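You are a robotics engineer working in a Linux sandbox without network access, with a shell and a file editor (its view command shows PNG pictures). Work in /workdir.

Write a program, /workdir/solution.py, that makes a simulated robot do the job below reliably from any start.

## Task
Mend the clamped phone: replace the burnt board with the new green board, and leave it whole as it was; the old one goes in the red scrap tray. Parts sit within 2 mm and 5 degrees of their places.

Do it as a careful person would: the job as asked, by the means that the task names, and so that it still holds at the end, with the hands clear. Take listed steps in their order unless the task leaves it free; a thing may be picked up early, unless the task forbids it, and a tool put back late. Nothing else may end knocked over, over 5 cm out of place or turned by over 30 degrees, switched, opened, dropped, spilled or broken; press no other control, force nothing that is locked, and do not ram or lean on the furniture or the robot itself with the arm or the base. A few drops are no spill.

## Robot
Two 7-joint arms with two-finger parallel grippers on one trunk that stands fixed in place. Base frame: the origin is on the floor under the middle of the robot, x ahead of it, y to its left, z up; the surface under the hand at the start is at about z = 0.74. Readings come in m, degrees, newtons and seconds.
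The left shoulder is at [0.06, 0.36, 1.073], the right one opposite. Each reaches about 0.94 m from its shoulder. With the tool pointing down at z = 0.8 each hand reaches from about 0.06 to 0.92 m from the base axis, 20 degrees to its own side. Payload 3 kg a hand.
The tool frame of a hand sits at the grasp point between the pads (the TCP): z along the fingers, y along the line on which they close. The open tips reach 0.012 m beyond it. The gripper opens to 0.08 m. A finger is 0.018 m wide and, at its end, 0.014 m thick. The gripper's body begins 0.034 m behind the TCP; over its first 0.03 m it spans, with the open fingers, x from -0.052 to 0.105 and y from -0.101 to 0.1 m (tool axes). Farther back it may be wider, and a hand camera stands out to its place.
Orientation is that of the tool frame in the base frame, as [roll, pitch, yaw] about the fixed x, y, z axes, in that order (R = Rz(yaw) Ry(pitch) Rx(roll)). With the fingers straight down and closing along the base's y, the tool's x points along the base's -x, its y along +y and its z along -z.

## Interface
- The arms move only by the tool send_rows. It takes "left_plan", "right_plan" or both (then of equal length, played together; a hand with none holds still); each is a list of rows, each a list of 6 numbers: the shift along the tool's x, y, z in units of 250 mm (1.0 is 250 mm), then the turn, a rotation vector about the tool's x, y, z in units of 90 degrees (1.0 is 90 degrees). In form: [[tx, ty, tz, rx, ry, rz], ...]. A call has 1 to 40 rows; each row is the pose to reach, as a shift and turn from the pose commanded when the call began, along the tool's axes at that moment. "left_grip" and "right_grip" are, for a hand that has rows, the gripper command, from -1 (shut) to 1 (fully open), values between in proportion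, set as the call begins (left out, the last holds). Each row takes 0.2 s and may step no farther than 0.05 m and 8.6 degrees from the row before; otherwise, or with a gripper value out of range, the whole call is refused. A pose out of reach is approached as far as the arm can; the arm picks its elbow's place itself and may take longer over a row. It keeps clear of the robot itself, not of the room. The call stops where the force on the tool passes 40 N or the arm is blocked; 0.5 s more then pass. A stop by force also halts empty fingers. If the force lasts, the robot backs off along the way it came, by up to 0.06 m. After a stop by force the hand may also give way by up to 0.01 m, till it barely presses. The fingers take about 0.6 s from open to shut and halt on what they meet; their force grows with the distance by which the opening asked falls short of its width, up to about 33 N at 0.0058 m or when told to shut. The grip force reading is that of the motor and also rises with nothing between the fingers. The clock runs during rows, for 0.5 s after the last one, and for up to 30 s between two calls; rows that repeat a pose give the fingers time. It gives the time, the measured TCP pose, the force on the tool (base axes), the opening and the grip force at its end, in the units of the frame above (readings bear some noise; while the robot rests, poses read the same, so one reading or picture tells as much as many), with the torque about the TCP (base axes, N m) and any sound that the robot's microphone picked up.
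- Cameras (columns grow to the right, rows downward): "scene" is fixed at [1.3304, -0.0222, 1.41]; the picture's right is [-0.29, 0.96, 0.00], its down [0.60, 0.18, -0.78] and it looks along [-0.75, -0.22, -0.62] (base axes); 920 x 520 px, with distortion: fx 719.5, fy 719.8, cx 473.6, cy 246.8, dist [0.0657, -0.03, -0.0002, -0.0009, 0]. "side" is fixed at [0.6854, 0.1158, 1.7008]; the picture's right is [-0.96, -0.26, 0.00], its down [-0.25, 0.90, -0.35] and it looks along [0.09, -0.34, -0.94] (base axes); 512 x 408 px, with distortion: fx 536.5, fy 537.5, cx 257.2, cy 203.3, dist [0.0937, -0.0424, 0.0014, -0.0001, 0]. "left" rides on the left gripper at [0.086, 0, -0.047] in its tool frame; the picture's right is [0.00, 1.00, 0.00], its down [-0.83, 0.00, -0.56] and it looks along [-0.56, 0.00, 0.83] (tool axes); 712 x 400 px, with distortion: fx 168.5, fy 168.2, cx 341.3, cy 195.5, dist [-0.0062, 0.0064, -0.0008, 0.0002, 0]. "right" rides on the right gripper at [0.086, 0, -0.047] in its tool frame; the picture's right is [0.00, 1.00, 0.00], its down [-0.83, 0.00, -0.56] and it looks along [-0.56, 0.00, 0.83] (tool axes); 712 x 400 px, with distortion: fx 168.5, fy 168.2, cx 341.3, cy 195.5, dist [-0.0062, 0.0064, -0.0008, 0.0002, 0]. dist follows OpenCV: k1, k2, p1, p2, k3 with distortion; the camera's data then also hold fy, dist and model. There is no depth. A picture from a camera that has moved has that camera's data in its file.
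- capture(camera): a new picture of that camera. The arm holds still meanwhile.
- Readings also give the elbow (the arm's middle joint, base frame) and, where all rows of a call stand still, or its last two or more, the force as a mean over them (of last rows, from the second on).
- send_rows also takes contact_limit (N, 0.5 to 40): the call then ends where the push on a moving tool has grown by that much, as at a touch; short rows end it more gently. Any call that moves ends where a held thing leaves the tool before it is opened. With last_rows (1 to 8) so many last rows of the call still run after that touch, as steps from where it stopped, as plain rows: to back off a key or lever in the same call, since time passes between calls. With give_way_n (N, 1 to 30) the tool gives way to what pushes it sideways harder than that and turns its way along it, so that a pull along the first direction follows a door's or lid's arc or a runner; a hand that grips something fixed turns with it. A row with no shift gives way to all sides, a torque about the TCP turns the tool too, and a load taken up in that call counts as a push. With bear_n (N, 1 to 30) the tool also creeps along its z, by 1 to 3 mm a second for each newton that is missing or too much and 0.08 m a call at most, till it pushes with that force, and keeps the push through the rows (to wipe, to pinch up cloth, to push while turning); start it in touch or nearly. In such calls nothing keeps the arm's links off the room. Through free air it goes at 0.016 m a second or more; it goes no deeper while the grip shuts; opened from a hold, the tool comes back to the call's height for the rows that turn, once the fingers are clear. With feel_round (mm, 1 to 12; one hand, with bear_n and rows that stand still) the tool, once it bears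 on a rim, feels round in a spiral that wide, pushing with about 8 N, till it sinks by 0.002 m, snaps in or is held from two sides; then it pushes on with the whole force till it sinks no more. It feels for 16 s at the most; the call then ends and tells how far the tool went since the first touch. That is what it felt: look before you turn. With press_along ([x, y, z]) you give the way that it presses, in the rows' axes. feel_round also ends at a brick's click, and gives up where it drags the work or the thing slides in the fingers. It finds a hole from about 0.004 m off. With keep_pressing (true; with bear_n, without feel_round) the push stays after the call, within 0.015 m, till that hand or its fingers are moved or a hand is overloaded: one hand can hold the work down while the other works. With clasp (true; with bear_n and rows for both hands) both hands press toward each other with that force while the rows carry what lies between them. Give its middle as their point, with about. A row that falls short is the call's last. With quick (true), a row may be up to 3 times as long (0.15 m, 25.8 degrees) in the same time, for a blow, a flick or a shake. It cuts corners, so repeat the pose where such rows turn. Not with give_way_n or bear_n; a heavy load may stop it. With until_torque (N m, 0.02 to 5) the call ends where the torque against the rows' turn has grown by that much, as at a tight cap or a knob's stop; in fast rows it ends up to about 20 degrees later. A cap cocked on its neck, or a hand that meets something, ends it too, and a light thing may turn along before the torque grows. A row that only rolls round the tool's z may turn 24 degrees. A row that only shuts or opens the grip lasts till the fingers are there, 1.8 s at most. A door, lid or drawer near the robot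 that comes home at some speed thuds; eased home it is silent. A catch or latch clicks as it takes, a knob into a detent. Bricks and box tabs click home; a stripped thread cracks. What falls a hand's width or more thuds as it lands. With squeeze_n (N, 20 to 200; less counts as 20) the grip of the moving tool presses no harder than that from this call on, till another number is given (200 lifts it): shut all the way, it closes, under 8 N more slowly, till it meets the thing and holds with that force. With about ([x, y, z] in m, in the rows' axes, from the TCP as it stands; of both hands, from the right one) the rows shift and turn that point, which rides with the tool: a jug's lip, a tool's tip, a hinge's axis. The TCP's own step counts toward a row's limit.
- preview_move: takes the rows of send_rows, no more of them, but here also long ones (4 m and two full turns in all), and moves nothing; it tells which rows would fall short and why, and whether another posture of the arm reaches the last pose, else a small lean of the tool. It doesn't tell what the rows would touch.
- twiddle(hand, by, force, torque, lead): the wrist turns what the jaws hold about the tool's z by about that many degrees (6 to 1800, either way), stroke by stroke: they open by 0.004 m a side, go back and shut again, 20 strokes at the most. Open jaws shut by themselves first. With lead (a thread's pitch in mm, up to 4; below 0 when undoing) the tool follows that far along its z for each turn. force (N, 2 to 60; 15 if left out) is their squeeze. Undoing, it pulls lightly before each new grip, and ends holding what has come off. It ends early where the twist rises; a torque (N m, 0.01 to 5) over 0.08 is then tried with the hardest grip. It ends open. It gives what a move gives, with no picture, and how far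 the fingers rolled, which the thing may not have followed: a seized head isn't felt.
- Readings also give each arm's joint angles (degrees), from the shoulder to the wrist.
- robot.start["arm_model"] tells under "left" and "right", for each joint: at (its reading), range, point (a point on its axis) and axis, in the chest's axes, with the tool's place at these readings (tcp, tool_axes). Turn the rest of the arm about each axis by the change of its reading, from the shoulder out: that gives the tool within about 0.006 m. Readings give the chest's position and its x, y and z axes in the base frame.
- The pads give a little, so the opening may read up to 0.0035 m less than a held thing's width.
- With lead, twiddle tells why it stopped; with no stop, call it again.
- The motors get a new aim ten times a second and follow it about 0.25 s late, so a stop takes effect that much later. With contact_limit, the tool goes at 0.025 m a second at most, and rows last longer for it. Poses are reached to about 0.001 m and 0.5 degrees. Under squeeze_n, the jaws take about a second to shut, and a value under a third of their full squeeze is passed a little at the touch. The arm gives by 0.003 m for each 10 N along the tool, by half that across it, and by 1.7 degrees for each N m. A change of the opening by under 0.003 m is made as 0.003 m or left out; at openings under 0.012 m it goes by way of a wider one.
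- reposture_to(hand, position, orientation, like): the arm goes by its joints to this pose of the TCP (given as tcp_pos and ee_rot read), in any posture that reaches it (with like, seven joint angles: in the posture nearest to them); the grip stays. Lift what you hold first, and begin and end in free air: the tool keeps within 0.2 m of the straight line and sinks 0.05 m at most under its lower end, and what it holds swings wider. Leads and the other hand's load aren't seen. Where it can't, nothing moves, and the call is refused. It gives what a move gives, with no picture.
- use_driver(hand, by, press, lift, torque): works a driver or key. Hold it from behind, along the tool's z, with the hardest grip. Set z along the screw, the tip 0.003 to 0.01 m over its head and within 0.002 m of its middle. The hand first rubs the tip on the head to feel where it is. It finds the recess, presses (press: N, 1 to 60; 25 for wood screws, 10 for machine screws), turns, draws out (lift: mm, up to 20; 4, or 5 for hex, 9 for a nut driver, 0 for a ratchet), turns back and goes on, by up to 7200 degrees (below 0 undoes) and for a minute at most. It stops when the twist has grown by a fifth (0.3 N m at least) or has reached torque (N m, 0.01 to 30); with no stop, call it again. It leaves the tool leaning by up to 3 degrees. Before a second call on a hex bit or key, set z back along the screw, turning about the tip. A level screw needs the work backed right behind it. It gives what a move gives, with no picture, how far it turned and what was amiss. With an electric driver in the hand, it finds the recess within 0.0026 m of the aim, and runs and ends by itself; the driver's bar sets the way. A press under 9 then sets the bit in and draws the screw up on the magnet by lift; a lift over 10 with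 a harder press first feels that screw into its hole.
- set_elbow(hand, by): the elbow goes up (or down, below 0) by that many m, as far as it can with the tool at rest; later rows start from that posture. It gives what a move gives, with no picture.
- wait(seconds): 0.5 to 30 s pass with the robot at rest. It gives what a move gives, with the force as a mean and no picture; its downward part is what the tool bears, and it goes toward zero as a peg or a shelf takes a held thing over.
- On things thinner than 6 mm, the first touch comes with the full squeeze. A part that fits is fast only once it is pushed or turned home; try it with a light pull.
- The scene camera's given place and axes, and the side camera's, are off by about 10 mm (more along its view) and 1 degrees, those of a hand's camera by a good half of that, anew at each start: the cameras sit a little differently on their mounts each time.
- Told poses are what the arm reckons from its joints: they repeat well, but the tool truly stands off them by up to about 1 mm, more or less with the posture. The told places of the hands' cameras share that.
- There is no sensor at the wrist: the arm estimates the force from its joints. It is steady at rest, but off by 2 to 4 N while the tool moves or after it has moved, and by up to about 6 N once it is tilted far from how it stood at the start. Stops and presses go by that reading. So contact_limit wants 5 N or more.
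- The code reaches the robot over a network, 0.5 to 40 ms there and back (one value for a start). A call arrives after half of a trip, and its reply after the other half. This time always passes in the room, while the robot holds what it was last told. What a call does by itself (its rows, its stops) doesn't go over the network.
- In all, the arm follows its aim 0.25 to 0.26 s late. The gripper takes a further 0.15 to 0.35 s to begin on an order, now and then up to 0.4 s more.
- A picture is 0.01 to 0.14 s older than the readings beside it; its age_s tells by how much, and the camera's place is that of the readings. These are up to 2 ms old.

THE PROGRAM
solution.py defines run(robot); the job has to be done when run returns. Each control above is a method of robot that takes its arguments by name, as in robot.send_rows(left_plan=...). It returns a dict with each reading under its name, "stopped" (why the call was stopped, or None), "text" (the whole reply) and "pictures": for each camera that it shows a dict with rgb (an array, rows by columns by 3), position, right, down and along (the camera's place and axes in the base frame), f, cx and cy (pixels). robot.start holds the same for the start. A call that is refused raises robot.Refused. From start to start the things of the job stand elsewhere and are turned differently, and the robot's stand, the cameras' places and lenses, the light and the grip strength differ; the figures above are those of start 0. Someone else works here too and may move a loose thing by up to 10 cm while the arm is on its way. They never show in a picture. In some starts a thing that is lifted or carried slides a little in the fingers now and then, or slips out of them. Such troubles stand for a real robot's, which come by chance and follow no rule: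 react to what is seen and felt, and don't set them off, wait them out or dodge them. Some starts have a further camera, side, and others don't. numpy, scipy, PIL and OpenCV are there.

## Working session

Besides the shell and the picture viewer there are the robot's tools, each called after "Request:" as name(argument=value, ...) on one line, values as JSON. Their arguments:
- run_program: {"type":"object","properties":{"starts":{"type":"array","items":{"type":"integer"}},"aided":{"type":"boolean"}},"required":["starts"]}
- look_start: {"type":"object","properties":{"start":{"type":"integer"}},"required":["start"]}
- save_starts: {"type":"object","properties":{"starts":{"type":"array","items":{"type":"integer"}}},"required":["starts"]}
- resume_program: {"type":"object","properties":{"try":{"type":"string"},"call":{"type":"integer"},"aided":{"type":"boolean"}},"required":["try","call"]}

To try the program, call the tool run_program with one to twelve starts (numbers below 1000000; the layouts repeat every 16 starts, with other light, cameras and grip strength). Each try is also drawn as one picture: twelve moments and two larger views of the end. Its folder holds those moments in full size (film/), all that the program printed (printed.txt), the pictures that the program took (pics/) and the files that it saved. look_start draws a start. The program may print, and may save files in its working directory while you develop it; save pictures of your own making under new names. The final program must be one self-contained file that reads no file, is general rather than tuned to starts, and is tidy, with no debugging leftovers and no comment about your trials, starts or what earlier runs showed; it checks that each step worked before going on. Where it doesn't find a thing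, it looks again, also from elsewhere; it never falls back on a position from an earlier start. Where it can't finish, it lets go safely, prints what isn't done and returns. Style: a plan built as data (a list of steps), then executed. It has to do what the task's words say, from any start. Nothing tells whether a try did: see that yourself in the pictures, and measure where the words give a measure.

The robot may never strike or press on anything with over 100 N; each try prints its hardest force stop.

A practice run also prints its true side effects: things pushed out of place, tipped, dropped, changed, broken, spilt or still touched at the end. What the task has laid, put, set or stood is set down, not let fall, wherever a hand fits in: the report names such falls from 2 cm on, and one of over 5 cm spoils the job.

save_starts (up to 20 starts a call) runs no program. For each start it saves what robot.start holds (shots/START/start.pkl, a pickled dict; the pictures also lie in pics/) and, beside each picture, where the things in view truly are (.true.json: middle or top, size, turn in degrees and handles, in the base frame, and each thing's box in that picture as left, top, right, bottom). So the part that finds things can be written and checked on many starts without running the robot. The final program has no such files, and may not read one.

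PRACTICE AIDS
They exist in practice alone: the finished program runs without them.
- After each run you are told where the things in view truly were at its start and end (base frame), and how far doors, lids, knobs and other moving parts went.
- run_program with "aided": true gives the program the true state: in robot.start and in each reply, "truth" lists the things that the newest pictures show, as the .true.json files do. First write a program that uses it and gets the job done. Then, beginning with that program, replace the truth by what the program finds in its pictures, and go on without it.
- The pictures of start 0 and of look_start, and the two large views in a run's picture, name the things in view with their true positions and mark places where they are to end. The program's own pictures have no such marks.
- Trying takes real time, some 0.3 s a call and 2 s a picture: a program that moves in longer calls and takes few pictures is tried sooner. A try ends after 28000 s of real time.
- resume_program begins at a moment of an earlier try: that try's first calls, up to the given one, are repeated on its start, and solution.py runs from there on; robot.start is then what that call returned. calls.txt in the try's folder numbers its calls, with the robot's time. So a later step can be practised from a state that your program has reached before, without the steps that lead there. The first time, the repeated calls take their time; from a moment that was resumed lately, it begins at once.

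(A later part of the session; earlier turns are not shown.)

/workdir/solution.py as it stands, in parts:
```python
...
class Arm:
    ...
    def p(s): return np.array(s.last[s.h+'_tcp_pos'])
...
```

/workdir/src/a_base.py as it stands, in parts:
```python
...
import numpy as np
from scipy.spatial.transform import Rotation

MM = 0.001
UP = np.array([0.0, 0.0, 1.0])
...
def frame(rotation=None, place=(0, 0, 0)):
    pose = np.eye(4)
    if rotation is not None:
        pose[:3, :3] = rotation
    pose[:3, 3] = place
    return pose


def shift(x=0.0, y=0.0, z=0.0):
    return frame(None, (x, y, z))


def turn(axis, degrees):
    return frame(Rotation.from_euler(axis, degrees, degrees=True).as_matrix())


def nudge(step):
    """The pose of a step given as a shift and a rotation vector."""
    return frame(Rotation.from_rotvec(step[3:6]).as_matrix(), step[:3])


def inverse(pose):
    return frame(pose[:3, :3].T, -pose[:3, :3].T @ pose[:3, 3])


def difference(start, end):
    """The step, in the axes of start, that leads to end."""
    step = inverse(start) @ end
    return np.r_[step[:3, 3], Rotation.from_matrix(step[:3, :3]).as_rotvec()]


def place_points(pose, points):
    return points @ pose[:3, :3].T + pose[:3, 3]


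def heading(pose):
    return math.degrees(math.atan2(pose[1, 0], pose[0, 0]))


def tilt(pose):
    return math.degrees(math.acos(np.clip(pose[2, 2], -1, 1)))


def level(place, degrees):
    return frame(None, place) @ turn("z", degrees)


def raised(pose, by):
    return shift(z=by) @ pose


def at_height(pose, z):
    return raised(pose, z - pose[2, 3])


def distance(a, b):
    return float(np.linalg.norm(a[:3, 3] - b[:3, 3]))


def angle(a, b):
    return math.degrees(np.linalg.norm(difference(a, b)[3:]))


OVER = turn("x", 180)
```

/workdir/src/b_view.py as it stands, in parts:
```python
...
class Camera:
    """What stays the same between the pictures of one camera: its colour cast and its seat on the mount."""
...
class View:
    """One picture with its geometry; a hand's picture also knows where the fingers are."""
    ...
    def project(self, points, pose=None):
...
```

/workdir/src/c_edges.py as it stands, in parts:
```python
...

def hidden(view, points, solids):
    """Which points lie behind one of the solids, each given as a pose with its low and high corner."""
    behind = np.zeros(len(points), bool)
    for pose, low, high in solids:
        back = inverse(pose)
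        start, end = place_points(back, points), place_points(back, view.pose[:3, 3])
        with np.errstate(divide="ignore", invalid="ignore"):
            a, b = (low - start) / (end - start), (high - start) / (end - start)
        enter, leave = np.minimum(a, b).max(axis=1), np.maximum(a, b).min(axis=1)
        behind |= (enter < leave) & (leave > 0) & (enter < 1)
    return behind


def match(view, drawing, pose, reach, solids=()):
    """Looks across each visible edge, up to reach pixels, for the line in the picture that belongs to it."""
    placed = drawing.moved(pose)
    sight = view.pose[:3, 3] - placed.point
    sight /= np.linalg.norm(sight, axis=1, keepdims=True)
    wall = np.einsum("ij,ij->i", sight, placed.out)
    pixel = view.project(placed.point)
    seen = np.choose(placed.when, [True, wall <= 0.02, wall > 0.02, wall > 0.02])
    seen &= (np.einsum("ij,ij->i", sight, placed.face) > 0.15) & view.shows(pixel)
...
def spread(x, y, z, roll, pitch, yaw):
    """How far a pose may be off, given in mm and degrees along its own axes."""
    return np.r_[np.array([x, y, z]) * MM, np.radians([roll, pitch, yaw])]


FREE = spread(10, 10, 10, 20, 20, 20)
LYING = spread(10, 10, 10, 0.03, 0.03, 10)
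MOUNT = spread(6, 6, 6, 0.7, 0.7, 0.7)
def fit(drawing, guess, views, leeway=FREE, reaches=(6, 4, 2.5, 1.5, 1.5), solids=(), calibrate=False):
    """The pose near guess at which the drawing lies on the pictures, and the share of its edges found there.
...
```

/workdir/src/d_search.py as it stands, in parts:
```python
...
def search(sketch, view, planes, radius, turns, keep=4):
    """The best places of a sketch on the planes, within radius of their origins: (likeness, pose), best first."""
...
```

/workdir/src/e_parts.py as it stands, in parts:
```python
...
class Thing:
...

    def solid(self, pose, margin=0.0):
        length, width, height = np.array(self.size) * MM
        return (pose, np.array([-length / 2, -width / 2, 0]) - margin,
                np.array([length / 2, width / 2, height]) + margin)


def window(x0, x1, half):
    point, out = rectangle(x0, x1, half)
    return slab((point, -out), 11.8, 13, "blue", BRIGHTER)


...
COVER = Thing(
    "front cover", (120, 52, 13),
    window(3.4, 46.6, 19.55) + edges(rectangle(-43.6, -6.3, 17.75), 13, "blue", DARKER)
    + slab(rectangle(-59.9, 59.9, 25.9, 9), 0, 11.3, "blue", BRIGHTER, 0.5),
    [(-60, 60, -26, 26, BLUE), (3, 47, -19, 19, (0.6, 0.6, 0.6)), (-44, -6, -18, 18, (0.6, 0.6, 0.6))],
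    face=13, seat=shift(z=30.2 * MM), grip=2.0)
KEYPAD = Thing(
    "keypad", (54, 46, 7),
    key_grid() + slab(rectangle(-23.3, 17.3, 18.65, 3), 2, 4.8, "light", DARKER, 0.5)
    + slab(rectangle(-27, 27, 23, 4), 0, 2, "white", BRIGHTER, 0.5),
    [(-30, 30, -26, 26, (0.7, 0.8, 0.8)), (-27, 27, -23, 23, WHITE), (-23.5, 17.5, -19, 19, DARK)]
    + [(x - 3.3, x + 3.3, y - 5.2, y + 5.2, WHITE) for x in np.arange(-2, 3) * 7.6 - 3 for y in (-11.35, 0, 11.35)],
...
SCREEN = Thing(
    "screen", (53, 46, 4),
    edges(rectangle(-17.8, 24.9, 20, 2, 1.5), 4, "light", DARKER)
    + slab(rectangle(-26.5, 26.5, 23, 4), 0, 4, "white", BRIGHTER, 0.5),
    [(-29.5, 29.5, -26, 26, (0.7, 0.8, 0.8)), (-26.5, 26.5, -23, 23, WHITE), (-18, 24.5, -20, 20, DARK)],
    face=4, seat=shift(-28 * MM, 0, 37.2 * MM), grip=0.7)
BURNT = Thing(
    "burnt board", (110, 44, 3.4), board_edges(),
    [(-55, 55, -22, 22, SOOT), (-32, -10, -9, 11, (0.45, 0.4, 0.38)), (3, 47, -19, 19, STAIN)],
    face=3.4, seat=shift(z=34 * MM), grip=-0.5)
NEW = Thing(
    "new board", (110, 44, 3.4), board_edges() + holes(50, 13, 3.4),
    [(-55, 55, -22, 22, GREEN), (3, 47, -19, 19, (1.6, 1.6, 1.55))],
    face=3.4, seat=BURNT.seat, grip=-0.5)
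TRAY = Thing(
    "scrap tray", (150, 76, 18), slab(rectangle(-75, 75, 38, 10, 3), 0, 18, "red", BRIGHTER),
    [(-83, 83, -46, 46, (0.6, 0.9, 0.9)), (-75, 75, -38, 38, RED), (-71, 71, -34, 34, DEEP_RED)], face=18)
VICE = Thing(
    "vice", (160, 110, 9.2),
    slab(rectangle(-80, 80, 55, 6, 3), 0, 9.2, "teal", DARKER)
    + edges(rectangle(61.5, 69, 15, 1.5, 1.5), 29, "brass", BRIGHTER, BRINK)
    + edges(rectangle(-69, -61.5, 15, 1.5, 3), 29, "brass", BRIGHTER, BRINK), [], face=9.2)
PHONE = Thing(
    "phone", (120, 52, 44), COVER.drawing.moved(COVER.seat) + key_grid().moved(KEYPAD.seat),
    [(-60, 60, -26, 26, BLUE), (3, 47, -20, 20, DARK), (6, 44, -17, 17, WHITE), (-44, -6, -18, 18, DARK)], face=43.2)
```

```bash
cd /workdir; python - <<'E'
s=open('src/a_base.py').read()
s=s.replace('''def place_points(''','''def between(start, end, share):
    return start @ nudge(share * difference(start, end))


def place_points(''')
s=s.replace('''OVER = turn("x", 180)
''','''OVER = turn("x", 180)


def block(pose, x0, x1, y0, y1, z0, z1):
    """A solid: a pose with its low and high corner, which are given in mm."""
    return pose, np.array([x0, y0, z0]) * MM, np.array([x1, y1, z1]) * MM


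def crossing(solid, points, ways, margin=0.0):
    """How far along their ways the points enter and leave a solid that is widened by margin."""
    pose, low, high = solid
    start, ways, wider = place_points(inverse(pose), points), ways @ pose[:3, :3], margin * np.array([1, 1, 0])
    ways = np.where(abs(ways) < 1e-9, 1e-9, ways)
    a, b = (low - wider - start) / ways, (high + wider - start) / ways
    return np.minimum(a, b).max(axis=-1), np.maximum(a, b).min(axis=-1)


def lattice(x0, x1, y0, y1, z, spacing):
    """Points that cover a level rectangle given in mm."""
    xs, ys = (np.linspace(a, b, math.ceil(abs(b - a) / spacing) + 1) for a, b in ((x0, x1), (y0, y1)))
    return np.array([(x, y, z) for x in xs for y in ys]) * MM
''')
open('src/a_base.py','w').write(s)
s=open('src/c_edges.py').read()
a=s.index('def hidden'); b=s.index('def match(')
s=s[:a]+'''def hidden(view, points, solids):
    behind = np.zeros(len(points), bool)
    for solid in solids:
        enter, leave = crossing(solid, points, view.pose[:3, 3] - points)
        behind |= (enter < leave) & (leave > 0.01) & (enter < 1)
    return behind


'''+s[b:]
open('src/c_edges.py','w').write(s)
s=open('src/e_parts.py').read()
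a=s.index('    def solid('); b=s.index('def window')
s=s[:a]+'''    def solid(self, pose):
        length, width, height = self.size
        return block(pose, -length / 2, length / 2, -width / 2, width / 2, 0, height)

    @cached_property
    def underside(self):
        return lattice(-self.size[0] / 2, self.size[0] / 2, -self.size[1] / 2, self.size[1] / 2, 0, 10)


'''+s[b:]
s=s.replace('face=13, seat=shift(z=30.2 * MM), grip=2.0','face=13, seat=shift(z=30.2 * MM), grip=2.5')
s+='''PARTS = (COVER, KEYPAD, SCREEN, BURNT, NEW)

MAT = (-155, 135, -250, 250, -8, 0)
VICE_BODY = [(-60, 60, -26, 26, 9.2, 30), (-55, 55, -21, 21, 30, 33), (-69, 69, -15, 15, 9.2, 28.5),
             (69, 82, -7, 7, 12, 27)]
PINS = [(x - 1.3, x + 1.3, y - 1.3, y + 1.3, 33, 41) for x, y in ((50, 13), (50, -13), (-50, 17), (-50, -17))]
PADS = [(-30, 30, 112, 132, 0, 8)]
TRAY_WALLS = [(-75, 75, -38, 38, 0, 4), (-75, 75, -38, -35, 0, 18), (-75, 75, 35, 38, 0, 18),
              (-75, -72, -38, 38, 0, 18), (72, 75, -38, 38, 0, 18)]
LEAFLET = shift(-170 * MM, 0, -8 * MM) @ turn("y", 56), (-330, 0, -230, 230, -100, 0)
'''
open('src/e_parts.py','w').write(s)
E
cat > src/f_arm.py <<'E'


# ------------------------------------------------------------------ the arm

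TIP = 12.3
ROW_UNITS = np.r_[np.full(3, 0.25), np.full(3, np.pi / 2)]
SHOULDERS = {"left": np.array([0.06, 0.36]), "right": np.array([0.06, -0.36])}
BODY = lattice(-52, 105, -101, 101, -34, 16)


class Setback(Exception):
    """A step went wrong in a way that a new attempt may mend."""


def fingers(opening):
    """Points on the fingers' ends and backs, in the tool's frame."""
    inner = opening / 2 / MM
    one = np.vstack([lattice(-9, 9, inner, inner + 14, TIP, 4.5), lattice(-10, 10, inner + 20, inner + 20, -6, 10),
                     lattice(-10, 10, inner + 27, inner + 27, -20, 10)])
    return np.vstack([one, one * (1, -1, 1)])


class Arm:
    """One arm with its camera. aim is the pose that the arm was last told, pose the one that it measures."""

    def __init__(self, robot, hand):
        self.robot, self.hand = robot, hand
        self.camera = Camera(robot.start["pictures"][hand])
        self.read(robot.start)
        self.aim, self.halted = self.pose, False

    def read(self, reply):
        rotation = Rotation.from_euler("xyz", reply[f"{self.hand}_ee_rot"], degrees=True)
        self.pose = frame(rotation.as_matrix(), reply[f"{self.hand}_tcp_pos"])
        self.opening = reply[f"{self.hand}_gripper_width"]
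        self.force = np.array(reply[f"{self.hand}_contact_force"])
        self.heard = str(reply.get("heard") or "")

    def plan(self, poses):
        return {f"{self.hand}_plan": [(difference(self.aim, pose) / ROW_UNITS).tolist() for pose in poses]}

    def reaches(self, *poses):
        return "fall short" not in self.robot.preview_move(**self.plan(poses))["text"]

    def play(self, poses, opening=None, **options):
        """Sends the poses as rows; tells why they were not all reached, or None."""
        if opening is not None:
            options[f"{self.hand}_grip"] = float(np.clip(opening / 0.04 - 1, -1, 1))
        for first in range(0, len(poses), 40):
            batch = poses[first:first + 40]
            reply = self.robot.send_rows(**self.plan(batch), **options)
            self.read(reply)
            why = reply["stopped"] or ("out of reach" if "out of reach" in reply["text"] else None)
            self.aim = self.pose if why else batch[-1]
            if why:
                self.halted = True
                return why
        return None

    def rows(self, goals, pace):
        poses = [self.aim]
        for goal in goals:
            start = poses[-1]
            count = max(1, math.ceil(distance(start, goal) / pace), math.ceil(angle(start, goal) / 6))
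            poses += [between(start, goal, (k + 1) / count) for k in range(count)]
        return poses[1:]

    def push(self, goal, pace=0.003, **options):
        """A move that may end in touch."""
        return self.play(self.rows([goal], pace) + [goal], **options)

    def move(self, *goals, pace=0.03, **options):
        """A move through free air, after which the arm stands still."""
        unsure, self.halted = self.halted, False
        why = self.play(self.rows(goals, pace) + [goals[-1]] * 2, **options)
        if why:
            raise Setback(f"the arm stopped: {why}")
        self.aim = between(self.aim, self.pose, 1.0 if unsure else 0.3)

    def grip(self, opening):
        self.play([self.aim], opening)

    def look(self):
        picture = self.robot.capture(camera=self.hand)["pictures"][self.hand]
        return View(picture, self.camera, self.pose, self.opening)

    def stretch(self, pose):
        return float(np.linalg.norm(pose[:2, 3] - SHOULDERS[self.hand]))

    def drawn_in(self, pose, stretch=0.785):
        """The pose, moved toward the shoulder where it lies too far out."""
        excess = max(0.0, 1 - stretch / self.stretch(pose))
        return shift(*(excess * (SHOULDERS[self.hand] - pose[:2, 3]))) @ pose
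E
cat > src/g_bench.py <<'E'


# ------------------------------------------------------------------ what stands where

TABLE = 0.74


class Bench:
    """The vice's pose and those of the loose things, as last seen."""

    def __init__(self, vice):
        self.vice, self.where = vice, {}

    def seat(self, part):
        return self.vice @ part.seat

    def seated(self, part, pose=None, proud=0.0):
        """Whether no corner of the part is off its place in the phone, or more than proud above it."""
        pose = self.where.get(part) if pose is None else pose
        if pose is None:
            return False
        off = place_points(inverse(self.seat(part)) @ pose, part.underside) - part.underside
        return abs(off[:, :2]).max() < 1.8 * MM and off[:, 2].max() < 1.7 * MM + proud and off[:, 2].min() > -2.5 * MM

    def solids(self, skip=()):
        """What may hide a thing from the camera."""
        solids = [block(self.vice, *corners) for corners in VICE_BODY]
        for thing, pose in self.where.items():
            if thing not in skip:
                solids += [block(pose, *wall) for wall in TRAY_WALLS] if thing is TRAY else [thing.solid(pose)]
        return solids

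    def ground(self, points, skip=(), margin=0.0):
        """The height of whatever lies under each point, things being taken as wider by margin."""
        fixed = [VICE.solid(self.vice), block(self.vice @ LEAFLET[0], *LEAFLET[1])]
        fixed += [block(self.vice, *corners) for corners in [MAT] + PINS + PADS]
        height = np.full(points.shape[:-1], self.vice[2, 3] + MAT[4] * MM)
        for solid in fixed + self.solids(skip):
            enter, leave = crossing(solid, points, UP, margin)
            height = np.where(enter < leave, np.maximum(height, points[..., 2] + leave), height)
        return height

    def gap(self, tool, points, skip=(), margin=0.0):
        """How far points that ride with the tool are above what lies under them."""
        placed = place_points(tool, points)
        return float((placed[:, 2] - self.ground(placed, skip, margin)).min())

    def above(self, tool, points, clearance):
        """The tool's pose, raised where need be to clear everything, also a loose thing that has been moved."""
        placed = place_points(tool, points)
        ground = np.maximum(self.ground(placed, margin=0.012), self.vice[2, 3] + TRAY.size[2] * MM)
        return raised(tool, max(0.0, clearance - (placed[:, 2] - ground).min()))

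    def route(self, start, goal, points, clearance):
        """Poses from above start to above goal that keep the points just clear of everything."""
        count = max(1, math.ceil(distance(start, goal) / 0.02), math.ceil(angle(start, goal) / 6))
        poses = [self.above(between(start, goal, k / count), points, clearance) for k in range(count + 1)]
        heights = np.array([pose[2, 3] for pose in poses])
        heights = np.minimum(np.maximum.accumulate(heights), np.maximum.accumulate(heights[::-1])[::-1])
        return [at_height(pose, z) for pose, z in zip(poses, heights)]

    def free_spots(self, part):
        """Level places with room for the part and for the fingers beside it, the nearest to its seat first."""
        length, width, _ = part.size
        room = lattice(-length / 2 - 6, length / 2 + 6, -width / 2 - 25, width / 2 + 25, 0, 2.9)
        rim = room[(abs(room[:, 0]) > length / 2 * MM) | (abs(room[:, 1]) > (width / 2 + 23) * MM)]
        room = np.vstack([rim, part.underside])
        places = sorted(lattice(-300, 300, -400, 400, 0, 10), key=lambda place: np.linalg.norm(place - part.seat[:3, 3]))
        for place in places:
            spot = self.vice @ shift(*place)
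            if self.ground(spot[None, :3, 3], [part])[0] > self.vice[2, 3] + MM:
                continue
            ground = self.ground(place_points(spot, room), [part])
            if np.ptp(ground) < MM:
                yield at_height(spot, ground.mean())
E
cat > src/h_sight.py <<'E'


# ------------------------------------------------------------------ finding and measuring things

AROUND = range(0, 360, 10)
SURE = 0.5


def lying(thing, face):
    """The pose of a thing whose sketch lies at face."""
    return face @ shift(z=-thing.face * MM)


def find_phone(view, near, radius, turns):
    """The phone's pose by one picture of a camera that may be a centimetre or two off its told place."""
    planes = [raised(near, (PHONE.face + z) * MM) for z in (-16, -8, 0, 8, 16)]
    results = []
    for likeness, face in search(PHONE.sketch, view, planes, radius, turns, keep=2):
        cover, _ = fit(COVER.drawing, lying(COVER, face), [view], spread(5, 5, 8, 1, 1, 4), (6, 4, 2.5))
        results.append(fit(PHONE.drawing, cover @ inverse(COVER.seat), [view], spread(5, 5, 5, 2, 2, 3), (1.5,) * 3))
    return max(results, key=lambda result: result[1])


def calibrate(views, sightings, height=None):
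    """Sets the camera's seat so that its sightings of the phone agree, and gives the phone's pose.

    Pictures from above can't tell the camera's height from the phone's, so the latter may be given.
    """
    marks = box(-0.045, 0.045, -0.02, 0.02, PHONE.face * MM, PHONE.face * MM)
    first = level(sightings[0][:3, 3], heading(sightings[0]))
    first = first if height is None else at_height(first, height)
    leeway = spread(30, 30, 30 if height is None else 0.01, 0.03, 0.03, 10)
    pixels = [view.project(place_points(pose, marks)) for view, pose in zip(views, sightings)]

    def misses(step):
        points = place_points(first @ nudge(step[:6]), marks)
        return np.concatenate([(view.project(points, view.told @ nudge(step[6:])) - seen).ravel()
                               for view, seen in zip(views, pixels)] + [0.3 * step / np.r_[leeway, MOUNT]])

    step = least_squares(misses, np.zeros(12), x_scale=MM, loss="soft_l1").x
    views[0].camera.mount = nudge(step[6:])
    return fit(PHONE.drawing, first @ nudge(step[:6]), views, leeway, (1.5,) * 3, calibrate=True)


def measure(bench, thing, guess, views, reaches=(5, 3, 2, 1.5)):
    """Fits a thing near guess; one that lies almost level is taken as level."""
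    solids = bench.solids([thing]) if thing is not TRAY else []
    solids = [solid for solid in solids if thing is not COVER or solid[0][2, 3] > guess[2, 3] + 0.012]
    pose, score = fit(thing.drawing, guess, views, spread(6, 6, 6, 8, 8, 8), reaches, solids)
    if tilt(pose) < 2:
        pose, score = fit(thing.drawing, level(pose[:3, 3], heading(pose)), views, LYING, (1.5, 1.5), solids)
    return pose, score


def hunt(bench, thing, view, centre, radius):
    """The best match for a thing around centre, at any height at which it may have come to lie, with its score."""
    planes = [level((*centre[:2], bench.vice[2, 3] + (thing.face + z) * MM), 0) for z in (-8, 0, 9, 20, 32, 42)]
    results = [measure(bench, thing, lying(thing, face), [view], (6, 5, 3, 2, 1.5))
               for likeness, face in search(thing.sketch, view, planes, radius, AROUND, keep=5) if likeness > 0.5]
    return max(results, key=lambda result: result[1], default=(None, 0.0))


def in_hand(part, hold, view):
    """The part's pose in the tool's frame, looked for at hold and where it may have slid to, with its score."""
    drawing, leeway, best = part.drawing.moved(hold), spread(6, 1.5, 6, 0.5, 8, 0.5), (None, -1.0)
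    for down, pitch in product((0, 4, 8, 12), (0, -7, 7)):
        guess = view.tool @ shift(z=down * MM) @ turn("y", pitch)
        best = max(best, fit(drawing, guess, [view], leeway, (4, 2.5, 1.5, 1.5)), key=lambda result: result[1])
        if best[1] > 0.68:
            break
    return inverse(view.tool) @ best[0] @ hold, best[1]
E
sed -i 's/^from scipy.spatial.transform import Rotation/from scipy.optimize import least_squares\nfrom scipy.spatial.transform import Rotation/' src/a_base.py
cat > src/i_job.py <<'E'


# ------------------------------------------------------------------ the work

def hold_for(part, x=0.0, higher=0.0):
    """The part's pose in the tool's frame when it is taken squarely by its long sides."""
    return inverse(shift(x * MM, 0, (part.grip + higher + TIP) * MM) @ OVER)


class Job:
    def __init__(self, robot):
        self.robot = robot
        self.arm = self.bench = self.part = self.hold = self.view = None
        self.latched = True

    # -------------------------------------------------------------- getting about

    def outline(self, opening):
        points = [BODY, fingers(opening), fingers(self.arm.opening)]
        if self.part:
            points.append(place_points(self.hold, self.part.underside))
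        return np.vstack(points)

    def travel(self, goal, opening=None, clearance=0.012):
        """Goes to the goal or, if it lies low, to above it."""
        points = self.outline(opening or self.arm.opening)
        route = self.bench.route(self.arm.aim, goal, points, clearance)
        if distance(self.arm.aim, route[0]) > 0.004:
            self.arm.move(route[0])
        self.arm.move(*route, opening=opening)

    def look_at(self, place, back=0.03, height=0.055):
        tool = level(place, heading(self.bench.vice)) @ shift(-back, 0, height) @ OVER
        self.travel(self.arm.drawn_in(tool))
        self.view = self.arm.look()
        return self.view

    # -------------------------------------------------------------- taking stock

    def find_phone_from_afar(self):
        results = []
        for name in ("scene", "side"):
            if name in self.robot.start["pictures"]:
                picture = self.robot.capture(camera=name)["pictures"][name]
                plane = shift(0.6, 0, TABLE + 0.05)
                results += search(PHONE.sketch, View(picture, Camera(picture)), [plane], 0.45, AROUND, keep=1)
                likeness, face = max(results, key=lambda result: result[0])
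                if likeness > 0.8:
                    break
        if likeness < 0.6:
            raise Setback("the phone is not in view")
        return lying(PHONE, face)

    def survey(self):
        phone = self.find_phone_from_afar()
        hand, other = ("right", "left") if phone[1, 3] < 0 else ("left", "right")
        if self.arm is None:
            idle, self.arm = Arm(self.robot, other), Arm(self.robot, hand)
            idle.move(frame(idle.aim[:3, :3], (*(SHOULDERS[other] + (0.35, 0)), idle.aim[2, 3])), pace=0.04)
        arm, views, sightings = self.arm, [], []
        arm.camera.mount = np.eye(4)

        def sight(tool, radius, turns):
            arm.move(arm.drawn_in(tool, 0.77), opening=0.03)
            views.append(arm.look())
            pose, score = find_phone(views[-1], phone, radius, turns)
            if score < SURE:
                raise Setback("the phone is not where it seemed to be")
            sightings.append(pose)

        sight(arm.drawn_in(phone @ shift(-0.02, 0, 0.18) @ OVER, arm.stretch(phone) - 0.1), 0.07, range(-20, 21, 5))
        phone = level(sightings[0][:3, 3], heading(sightings[0]))
        for degrees in (0, 60, 120, 180):
            sight(phone @ shift(z=0.125) @ turn("z", degrees) @ OVER, 0.035, (-4, 0, 4))
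        arm.move(arm.drawn_in(phone @ shift(z=0.125) @ turn("z", 90) @ OVER, 0.77))
        phone, score = calibrate(views, sightings)

        touch = phone @ shift(-0.02, 0, (PHONE.face + TIP) * MM) @ OVER
        arm.move(raised(touch, 0.07))
        arm.move(raised(touch, 0.025))
        if not arm.push(raised(touch, -0.025), contact_limit=6) or abs(arm.pose[2, 3] - touch[2, 3]) > 0.023:
            raise Setback("the fingers did not meet the cover")
        height = arm.pose[2, 3] - (PHONE.face + TIP) * MM
        sightings = [fit(PHONE.drawing, phone, [view], FREE, (1.5, 1.5))[0] for view in views]
        phone, score = calibrate(views, sightings, height)
        arm.move(raised(arm.aim, 0.02))
        for back in (0.04, 0.0):
            arm.move(phone @ shift(-back, 0, 0.085) @ OVER)
            views.append(arm.look())
        phone, score = fit(PHONE.drawing, phone, views, FIXED_HEIGHT, (2.5, 1.5, 1.5), calibrate=True)
        if score < SURE:
            raise Setback("the pictures of the phone do not agree")

        self.bench = Bench(level(phone[:3, 3], heading(phone)))
        self.bench.where = {part: self.bench.seat(part) for part in (BURNT, SCREEN, KEYPAD, COVER)}
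        for thing in (TRAY, NEW):
            pose, score = hunt(self.bench, thing, views[0], views[0].tool[:3, 3], 0.2)
            self.bench.where[thing] = pose if score > SURE else self.seek(thing)

    def check_vice(self, view):
        solids = self.bench.solids() + ([self.part.solid(view.tool @ self.hold)] if self.part else [])
        vice, score = fit(VICE.drawing, self.bench.vice, [view], FIXED_HEIGHT, (4, 2.5, 1.5, 1.5), solids)
        if score > SURE:
            step = vice @ inverse(self.bench.vice)
            for part in PARTS:
                if self.bench.seated(part):
                    self.bench.where[part] = step @ self.bench.where[part]
            self.bench.vice = vice

    def locate(self, thing):
        """Looks closely at a thing where it was last seen, or else searches for it."""
        guess = self.bench.where.get(thing)
        if guess is not None:
            view = self.look_at(guess[:3, 3])
            if distance(guess, self.bench.vice) < 0.08:
                self.check_vice(view)
            pose, score = measure(self.bench, thing, self.bench.where[thing], [view])
        if guess is None or score < SURE:
            pose = self.seek(thing)
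        self.bench.where[thing] = pose
        return pose

    def seek(self, thing):
        last = self.bench.where.pop(thing, self.bench.vice)
        for x, y, height in ((0, 0, 0.12), (0, 0.1, 0.16), (0.12, 0.1, 0.16), (0, -0.1, 0.16), (0, 0.25, 0.2)):
            centre = at_height(level(last[:3, 3], heading(self.bench.vice)), self.bench.vice[2, 3]) @ shift(x, y, 0)
            far = self.look_at(centre[:3, 3], 0.0, height)
            pose, score = hunt(self.bench, thing, far, centre[:3, 3], 0.17)
            if score > 0.35:
                pose, score = measure(self.bench, thing, pose, [far, self.look_at(pose[:3, 3])])
                if score > SURE:
                    return pose
        raise Setback(f"the {thing.name} is not to be seen")

    # -------------------------------------------------------------- handling

    def choose_grasp(self, part, pose):
        options = []
        for flip, x, room, higher in product((0, 180), (0, 8, -8, 16, -16), (7, 4, 2.5), (0, 0.6)):
            hold = turn("z", flip) @ hold_for(part, x, higher)
            tool, opening = pose @ inverse(hold), (part.size[1] + 2 * room) * MM
            tips = np.vstack([fingers(opening), fingers((part.size[1] + 4) * MM)])
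            if self.bench.gap(tool, tips, [part], MM) > -0.9 * MM and self.bench.gap(tool, BODY, [part]) > 0.5 * MM:
                options.append((angle(tool, self.bench.vice @ OVER) / 20 + abs(x) / 4 + (7 - room) + higher, hold, opening))
        for _, hold, opening in sorted(options, key=lambda option: option[0])[:60:3]:
            tool = pose @ inverse(hold)
            if self.arm.reaches(raised(tool, 0.04), tool):
                return hold, opening
        raise Setback(f"the fingers can't get at the {part.name}")

    def take(self, part):
        arm, bench = self.arm, self.bench
        pose, first = bench.where[part], self.view
        hold, opening = self.choose_grasp(part, pose)
        self.travel(pose @ inverse(hold), opening, 0.007)
        view = arm.look()
        checked, score = measure(bench, part, pose, [view], (2.5, 1.5))
        if score < 0.35 or distance(checked, pose) > 0.004:
            raise Setback(f"the {part.name} has moved")
        pose, _ = measure(bench, part, pose, [first, view], (1.5, 1.5))
        if bench.seated(part, pose):
            pose = level((*pose[:2, 3], bench.seat(part)[2, 3]), heading(pose))
        tool = pose @ inverse(hold)
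        on_floor = bench.gap(tool, fingers(opening), [part]) < 1.6 * MM and not bench.seated(part, pose)
        arm.move(tool @ shift(z=-0.008), pace=0.015)
        arm.push(tool @ shift(z=1.5 * MM * on_floor), contact_limit=10)
        if difference(tool, arm.pose)[2] < -0.002:
            arm.move(arm.aim @ shift(z=-0.015))
            raise Setback(f"the fingers met something beside the {part.name}")
        if on_floor:
            arm.push(at_height(tool, arm.pose[2, 3] + 0.2 * MM))
        arm.grip(0)
        if abs(arm.opening / MM - part.size[1] + 1) > 2.5:
            arm.grip(opening)
            arm.move(arm.aim @ shift(z=-0.015))
            raise Setback(f"the fingers missed the {part.name}")
        hold = inverse(arm.pose) @ pose
        hold[1, 3] = 0
        self.part, self.hold = part, hold
        if part is COVER and self.latched:
            self.unlatch()
        del bench.where[part]
        arm.move(raised(arm.aim, 0.012), pace=0.003)
        self.travel(arm.aim, clearance=0.014)
        self.check_hold()

    def unlatch(self):
        """Rocks the cover under a light pull, which frees it without lifting the vice."""
        start = self.arm.aim
        for pull, degrees in ((3, 1), (3, 2), (4, 3), (5, 4), (6, 5), (7, 6)):
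            for way in (1, -1):
                self.arm.push(raised(start, pull * MM) @ turn("y", way * degrees))
                if "pop" in self.arm.heard:
                    self.latched = False
                    self.arm.push(raised(start, pull * MM))
                    return
        self.arm.push(start)
        self.release()
        raise Setback("the cover's catch holds")

    def check_hold(self):
        """Makes sure that the part is still in the fingers and notes how it sits there."""
        part = self.part
        if self.arm.opening < (part.size[1] - 4) * MM:
            self.part = None
            raise Setback(f"the {part.name} has slipped out of the fingers")
        self.view = self.arm.look()
        hold, score = in_hand(part, self.hold, self.view)
        moved = place_points(hold, part.underside) - place_points(self.hold, part.underside)
        if score > 0.4 and np.linalg.norm(moved, axis=1).max() > 2.2 * MM:
            self.hold = hold

    def carry(self, pose, clearance=0.014):
        """Brings the held part over a pose."""
        self.travel(pose @ inverse(self.hold), clearance=clearance)
        self.check_hold()

    def release(self, room=4.0):
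        arm, part = self.arm, self.part
        self.bench.where[part] = arm.pose @ self.hold
        arm.push(at_height(arm.aim, arm.pose[2, 3]))
        arm.grip((part.size[1] + 2 * room) * MM)
        self.part = None
        arm.move(raised(arm.aim, 0.016), pace=0.008)

    def set_down(self):
        part, arm = self.part, self.arm
        for spot in self.bench.free_spots(part):
            tool = spot @ inverse(self.hold)
            if arm.stretch(tool) < 0.74 and self.bench.gap(tool, BODY, margin=0.006) > 0.003:
                break
        else:
            raise Setback(f"there is no room for the {part.name}")
        self.carry(spot)
        tool = spot @ inverse(self.hold)
        arm.move(raised(tool, 0.02), pace=0.015)
        arm.push(raised(tool, -0.002), contact_limit=10)
        if arm.pose[2, 3] > tool[2, 3] + 0.003:
            raise Setback(f"something lies where the {part.name} should go")
        self.release()
        return spot

    def insert(self):
        part, arm = self.part, self.arm
        self.carry(self.bench.seat(part))
        self.check_vice(self.view)
        tool = self.bench.seat(part) @ inverse(self.hold)
        arm.move(self.bench.above(tool, place_points(self.hold, part.underside), 0.003), pace=0.006)
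        arm.push(raised(tool, -0.002), pace=0.002, contact_limit=20)
        proud = (2.3 if part is COVER else 1.2) * MM
        for radius in (1.5, 2.5):
            if arm.pose[2, 3] - tool[2, 3] > proud:
                spiral = [shift(*(radius * MM * k / 16 * np.array([math.cos(k * np.pi / 4), math.sin(k * np.pi / 4)])))
                          @ arm.aim for k in range(1, 17)]
                arm.play(spiral + [arm.aim] * 2)
        self.release()

    # -------------------------------------------------------------- the steps

    def lay_aside(self, part):
        if not self.part:
            self.locate(part)
            self.take(part)
        spot = self.set_down()
        if distance(self.locate(part), spot) > 0.01:
            raise Setback(f"the {part.name} does not lie where it was put")

    def in_tray(self, pose):
        local = inverse(self.bench.where[TRAY]) @ pose
        corners = abs(place_points(local, BURNT.underside))
        return corners[:, 0].max() < 0.074 and corners[:, 1].max() < 0.037 and corners[:, 2].max() < 0.012

    def scrap(self, part):
        arm, bench = self.arm, self.bench
        if not self.part:
            if self.in_tray(self.locate(part)):
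                return
            self.take(part)

        def bed():
            tray = bench.where[TRAY] @ shift(z=0.004)
            return min((tray, tray @ turn("z", 180)), key=lambda pose: angle(pose, arm.aim @ self.hold))

        self.carry(bed())
        tray, score = fit(TRAY.drawing, bench.where[TRAY], [self.view], FIXED_HEIGHT, solids=[part.solid(arm.pose @ self.hold)])
        if score < SURE:
            self.locate(TRAY)
            raise Setback("the tray has moved")
        bench.where[TRAY] = tray
        tool = bed() @ inverse(self.hold)
        tool = raised(tool, 1.5 * MM - bench.gap(tool, self.outline(arm.opening + 0.006), margin=0.002))
        arm.move(at_height(tool, arm.aim[2, 3]))
        arm.push(tool, contact_limit=10)
        self.release(2.5)
        bench.where[part] = bed_pose = at_height(bench.where[part], tray[2, 3] + 0.004)
        if not self.in_tray(self.locate(part)):
            raise Setback(f"the {part.name} is not in the tray")

    def install(self, part):
        proud = 1.2 * MM if part is COVER else 0.0
        if not self.part:
            if self.bench.seated(part, self.locate(part), proud):
                return
            self.take(part)
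        self.insert()
        if not self.bench.seated(part, self.locate(part), proud):
            raise Setback(f"the {part.name} is not in its seat")

    def press_home(self, part):
        arm = self.arm
        tool = self.bench.seat(part) @ shift(-0.004, 0, (part.size[2] + TIP) * MM) @ OVER
        self.travel(tool, 0.038, 0.006)
        arm.move(raised(tool, 0.005))
        rest = arm.force
        arm.push(raised(tool, -0.002))
        while "snap" not in arm.heard and arm.force[2] - rest[2] < 42 and arm.aim[2, 3] > tool[2, 3] - 0.03:
            sideways = (arm.force - rest)[:2] * 0.15 * MM
            if arm.push(shift(*sideways, -0.002) @ arm.aim):
                break
        snapped = "snap" in arm.heard
        arm.move(raised(tool, 0.015), pace=0.008)
        if not snapped:
            raise Setback("the cover has not snapped in")
        self.latched = True
        self.locate(part)

    def withdraw(self):
        self.arm.move(raised(self.arm.aim, 0.05))
        self.arm.move(self.arm.drawn_in(raised(self.arm.aim, 0.08), 0.55))

    def regroup(self):
        """Gets the hand free after a setback."""
        arm = self.arm
        if self.part and arm.opening < (self.part.size[1] - 4) * MM:
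            self.part = None
        if self.bench:
            arm.halted = False
            self.travel(arm.aim)


@dataclass
class Step:
    title: str
    action: object
    part: Thing = None


PLAN = [
    Step("find the phone, the new board and the tray", Job.survey),
    Step("take the cover off", Job.lay_aside, COVER),
    Step("take the keypad out", Job.lay_aside, KEYPAD),
    Step("take the screen out", Job.lay_aside, SCREEN),
    Step("put the burnt board in the scrap tray", Job.scrap, BURNT),
    Step("fit the new board", Job.install, NEW),
    Step("fit the screen", Job.install, SCREEN),
    Step("fit the keypad", Job.install, KEYPAD),
    Step("put the cover on", Job.install, COVER),
    Step("press the cover home", Job.press_home, COVER),
    Step("take the hand away", Job.withdraw),
]
ATTEMPTS = 5


def carry_out(job, step):
    for attempt in range(ATTEMPTS):
        try:
            if attempt:
                job.regroup()
            step.action(job, *([step.part] if step.part else []))
            print(f"Done: {step.title}")
            return True
        except (Setback, job.robot.Refused) as setback:
            print(f"Setback ({step.title}): {setback}")
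    return False


def run(robot):
    job = Job(robot)
    for number, step in enumerate(PLAN):
        if not carry_out(job, step):
            print("Not done: " + "; ".join(left.title for left in PLAN[number:]))
            return
E
sed -i 's/^MOUNT = spread.*/FIXED_HEIGHT = spread(10, 10, 0.01, 0.03, 0.03, 10)\nMOUNT = spread(8, 8, 8, 0.7, 0.7, 0.7)/' src/c_edges.py
cat > dev/hook.py <<'E'


# ---- dev instrumentation
import builtins, pickle, traceback, time as _time
_log = open('log.txt', 'w'); _S = dict(n=0, job=None, truth=None, t=0, calls=0)
def print(*a):
    builtins.print(*a, file=_log, flush=True)
    if str(a[0]).startswith(('Setback', 'Not done', 'CRASH')): builtins.print(str(a[0])[:110])
def _v(a, b):
    d = difference(a, b); return ' '.join(f'{x:.1f}' for x in np.r_[d[:3] * 1000, np.degrees(d[3:])])
def _p(p): return 'None' if p is None else f'[{p[0,3]*1000:.1f} {p[1,3]*1000:.1f} {p[2,3]*1000:.1f} h{heading(p):.1f} t{tilt(p):.1f}]'
_NAMES = {'front cover': 'front cover', 'keypad': 'keypad', 'screen': 'small screen', 'burnt board': 'burnt board', 'new board': 'new green board', 'scrap tray': 'red scrap tray'}
def _truth(thing):
    for t in _S['truth'] or []:
        if t['name'] == _NAMES[thing.name]: return f"TRUE {t['centre']} foot {t['foot_top_z']} h{(t['yaw']+90)%360-180:.0f} t{t['tilt']}"
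    return ''
class _Robot:
    def __init__(s, r): s.r = r; s.start = r.start; s.Refused = r.Refused
    def __getattr__(s, name):
        def call(**kw):
            reply = getattr(s.r, name)(**kw); _S['calls'] += 1
            if name == 'capture': _S['truth'] = reply.get('truth')
            _S['t'] = reply.get('time', _S['t'])
            return reply
        return call
def _wrap(owner, name, after):
    old = owner[name] if isinstance(owner, dict) else getattr(owner, name)
    def new(*a, **k):
        r = old(*a, **k); after(r, *a, **k); return r
    if isinstance(owner, dict): owner[name] = new
    else: setattr(owner, name, new)
def _look(v, arm):
    _S['n'] += 1; job = _S['job']; v.name = f"v{_S['n']:03d}"
    st = dict(picture=v.picture, tool=v.tool, opening=v.opening, mount=arm.camera.mount, grey=arm.camera.grey, truth=_S['truth'],
              part=job.part and job.part.name, hold=job.hold, vice=job.bench and job.bench.vice,
              where=job.bench and {k.name: p for k, p in job.bench.where.items()})
    pickle.dump(st, open(v.name + '.pkl', 'wb')); print(f"  look {v.name} call {_S['calls']} t {_S['t']}", _p(v.tool))
_wrap(Arm, 'look', _look)
_wrap(Arm, 'play', lambda r, arm, poses, opening=None, **k: print(f"    play {len(poses)} to", _p(poses[-1]), 'e', _v(poses[-1], arm.pose), 'F', arm.force, 'w', arm.opening, r or '', arm.heard))
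_g = globals()
_wrap(_g, 'find_phone', lambda r, *a: print('  find_phone', _p(r[0]), round(r[1], 2)))
_wrap(_g, 'calibrate', lambda r, views, *a: print('  calibrate', _p(r[0]), round(r[1], 2), 'mount', _v(np.eye(4), views[0].camera.mount)))
_wrap(_g, 'in_hand', lambda r, part, hold, view: print('  in_hand', part.name, _v(hold, r[0]), round(r[1], 2), _p(view.tool @ r[0]), _truth(part)))
_wrap(_g, 'hunt', lambda r, bench, thing, *a: print('  hunt', thing.name, _p(r[0]), round(r[1], 2), _truth(thing)))
_wrap(_g, 'measure', lambda r, bench, thing, guess, views, *a: print('   measure', thing.name, len(views), _p(r[0]), round(r[1], 2), 'seat', _v(bench.seat(thing), r[0]) if distance(bench.seat(thing), r[0]) < .02 else '', _truth(thing)))
_wrap(Job, 'check_vice', lambda r, job, view: print('  vice', _p(job.bench.vice)))
_wrap(Job, '__init__', lambda r, job, robot: _S.update(job=job))
_run = run
def run(robot):
    t = _time.time()
    try: _run(_Robot(robot))
    except Exception: print('CRASH ' + traceback.format_exc()[-100:]); print(traceback.format_exc())
    print('real', round(_time.time() - t), 'cpu', round(_time.process_time()))
E
cat > build.sh <<'E'
#!/bin/sh
# build.sh [extra files...]: solution.py from src, plus any dev files
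cd /workdir; cat src/[a-z]_*.py "$@" > solution.py; python -m py_compile solution.py && wc -l solution.py
E
chmod +x build.sh; ./build.sh dev/hook.py
```

```text
1205 solution.py
```

Request:
run_program(starts=[9], aided=true)

```text
start 9: the program ran to its end; ended at 279 s after 212 calls; force stops 0; side effects: none; picture: runs/014_start9/film.png
truly, at the start (base frame, m): new green board middle [0.714, -0.203, 0.758], turned -180.0 degrees; small screen middle [0.836, -0.231, 0.787], turned -180.0 degrees; keypad middle [0.836, -0.175, 0.789], turned -180.0 degrees; rear shell middle [0.836, -0.203, 0.781], turned -180.0 degrees; front cover middle [0.836, -0.203, 0.785], turned -180.0 degrees; scrap top [0.631, -0.203, 0.752], turned -180.0 degrees; red scrap tray middle [0.631, -0.203, 0.757], turned -180.0 degrees; repair leaflet middle [0.834, -0.484, 0.873], turned 179.0 degrees
truly, at the end (base frame, m): new green board middle [0.836, -0.203, 0.784], turned 180.0 degrees; small screen middle [0.836, -0.231, 0.787], turned 180.0 degrees; keypad middle [0.836, -0.176, 0.789], turned -180.0 degrees; rear shell middle [0.836, -0.203, 0.781], turned -180.0 degrees; front cover middle [0.836, -0.203, 0.785], turned -180.0 degrees; burnt board middle [0.63, -0.203, 0.754], turned 179.0 degrees; scrap top [0.63, -0.204, 0.752], turned 179.0 degrees; red scrap tray middle [0.63, -0.204, 0.757], turned 179.0 degrees; phone vice middle [0.836, -0.203, 0.762], turned -180.0 degrees; repair job board middle [0.836, -0.213, 0.748], turned -180.0 degrees; repair leaflet middle [0.834, -0.484, 0.873], turned 179.0 degrees
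```

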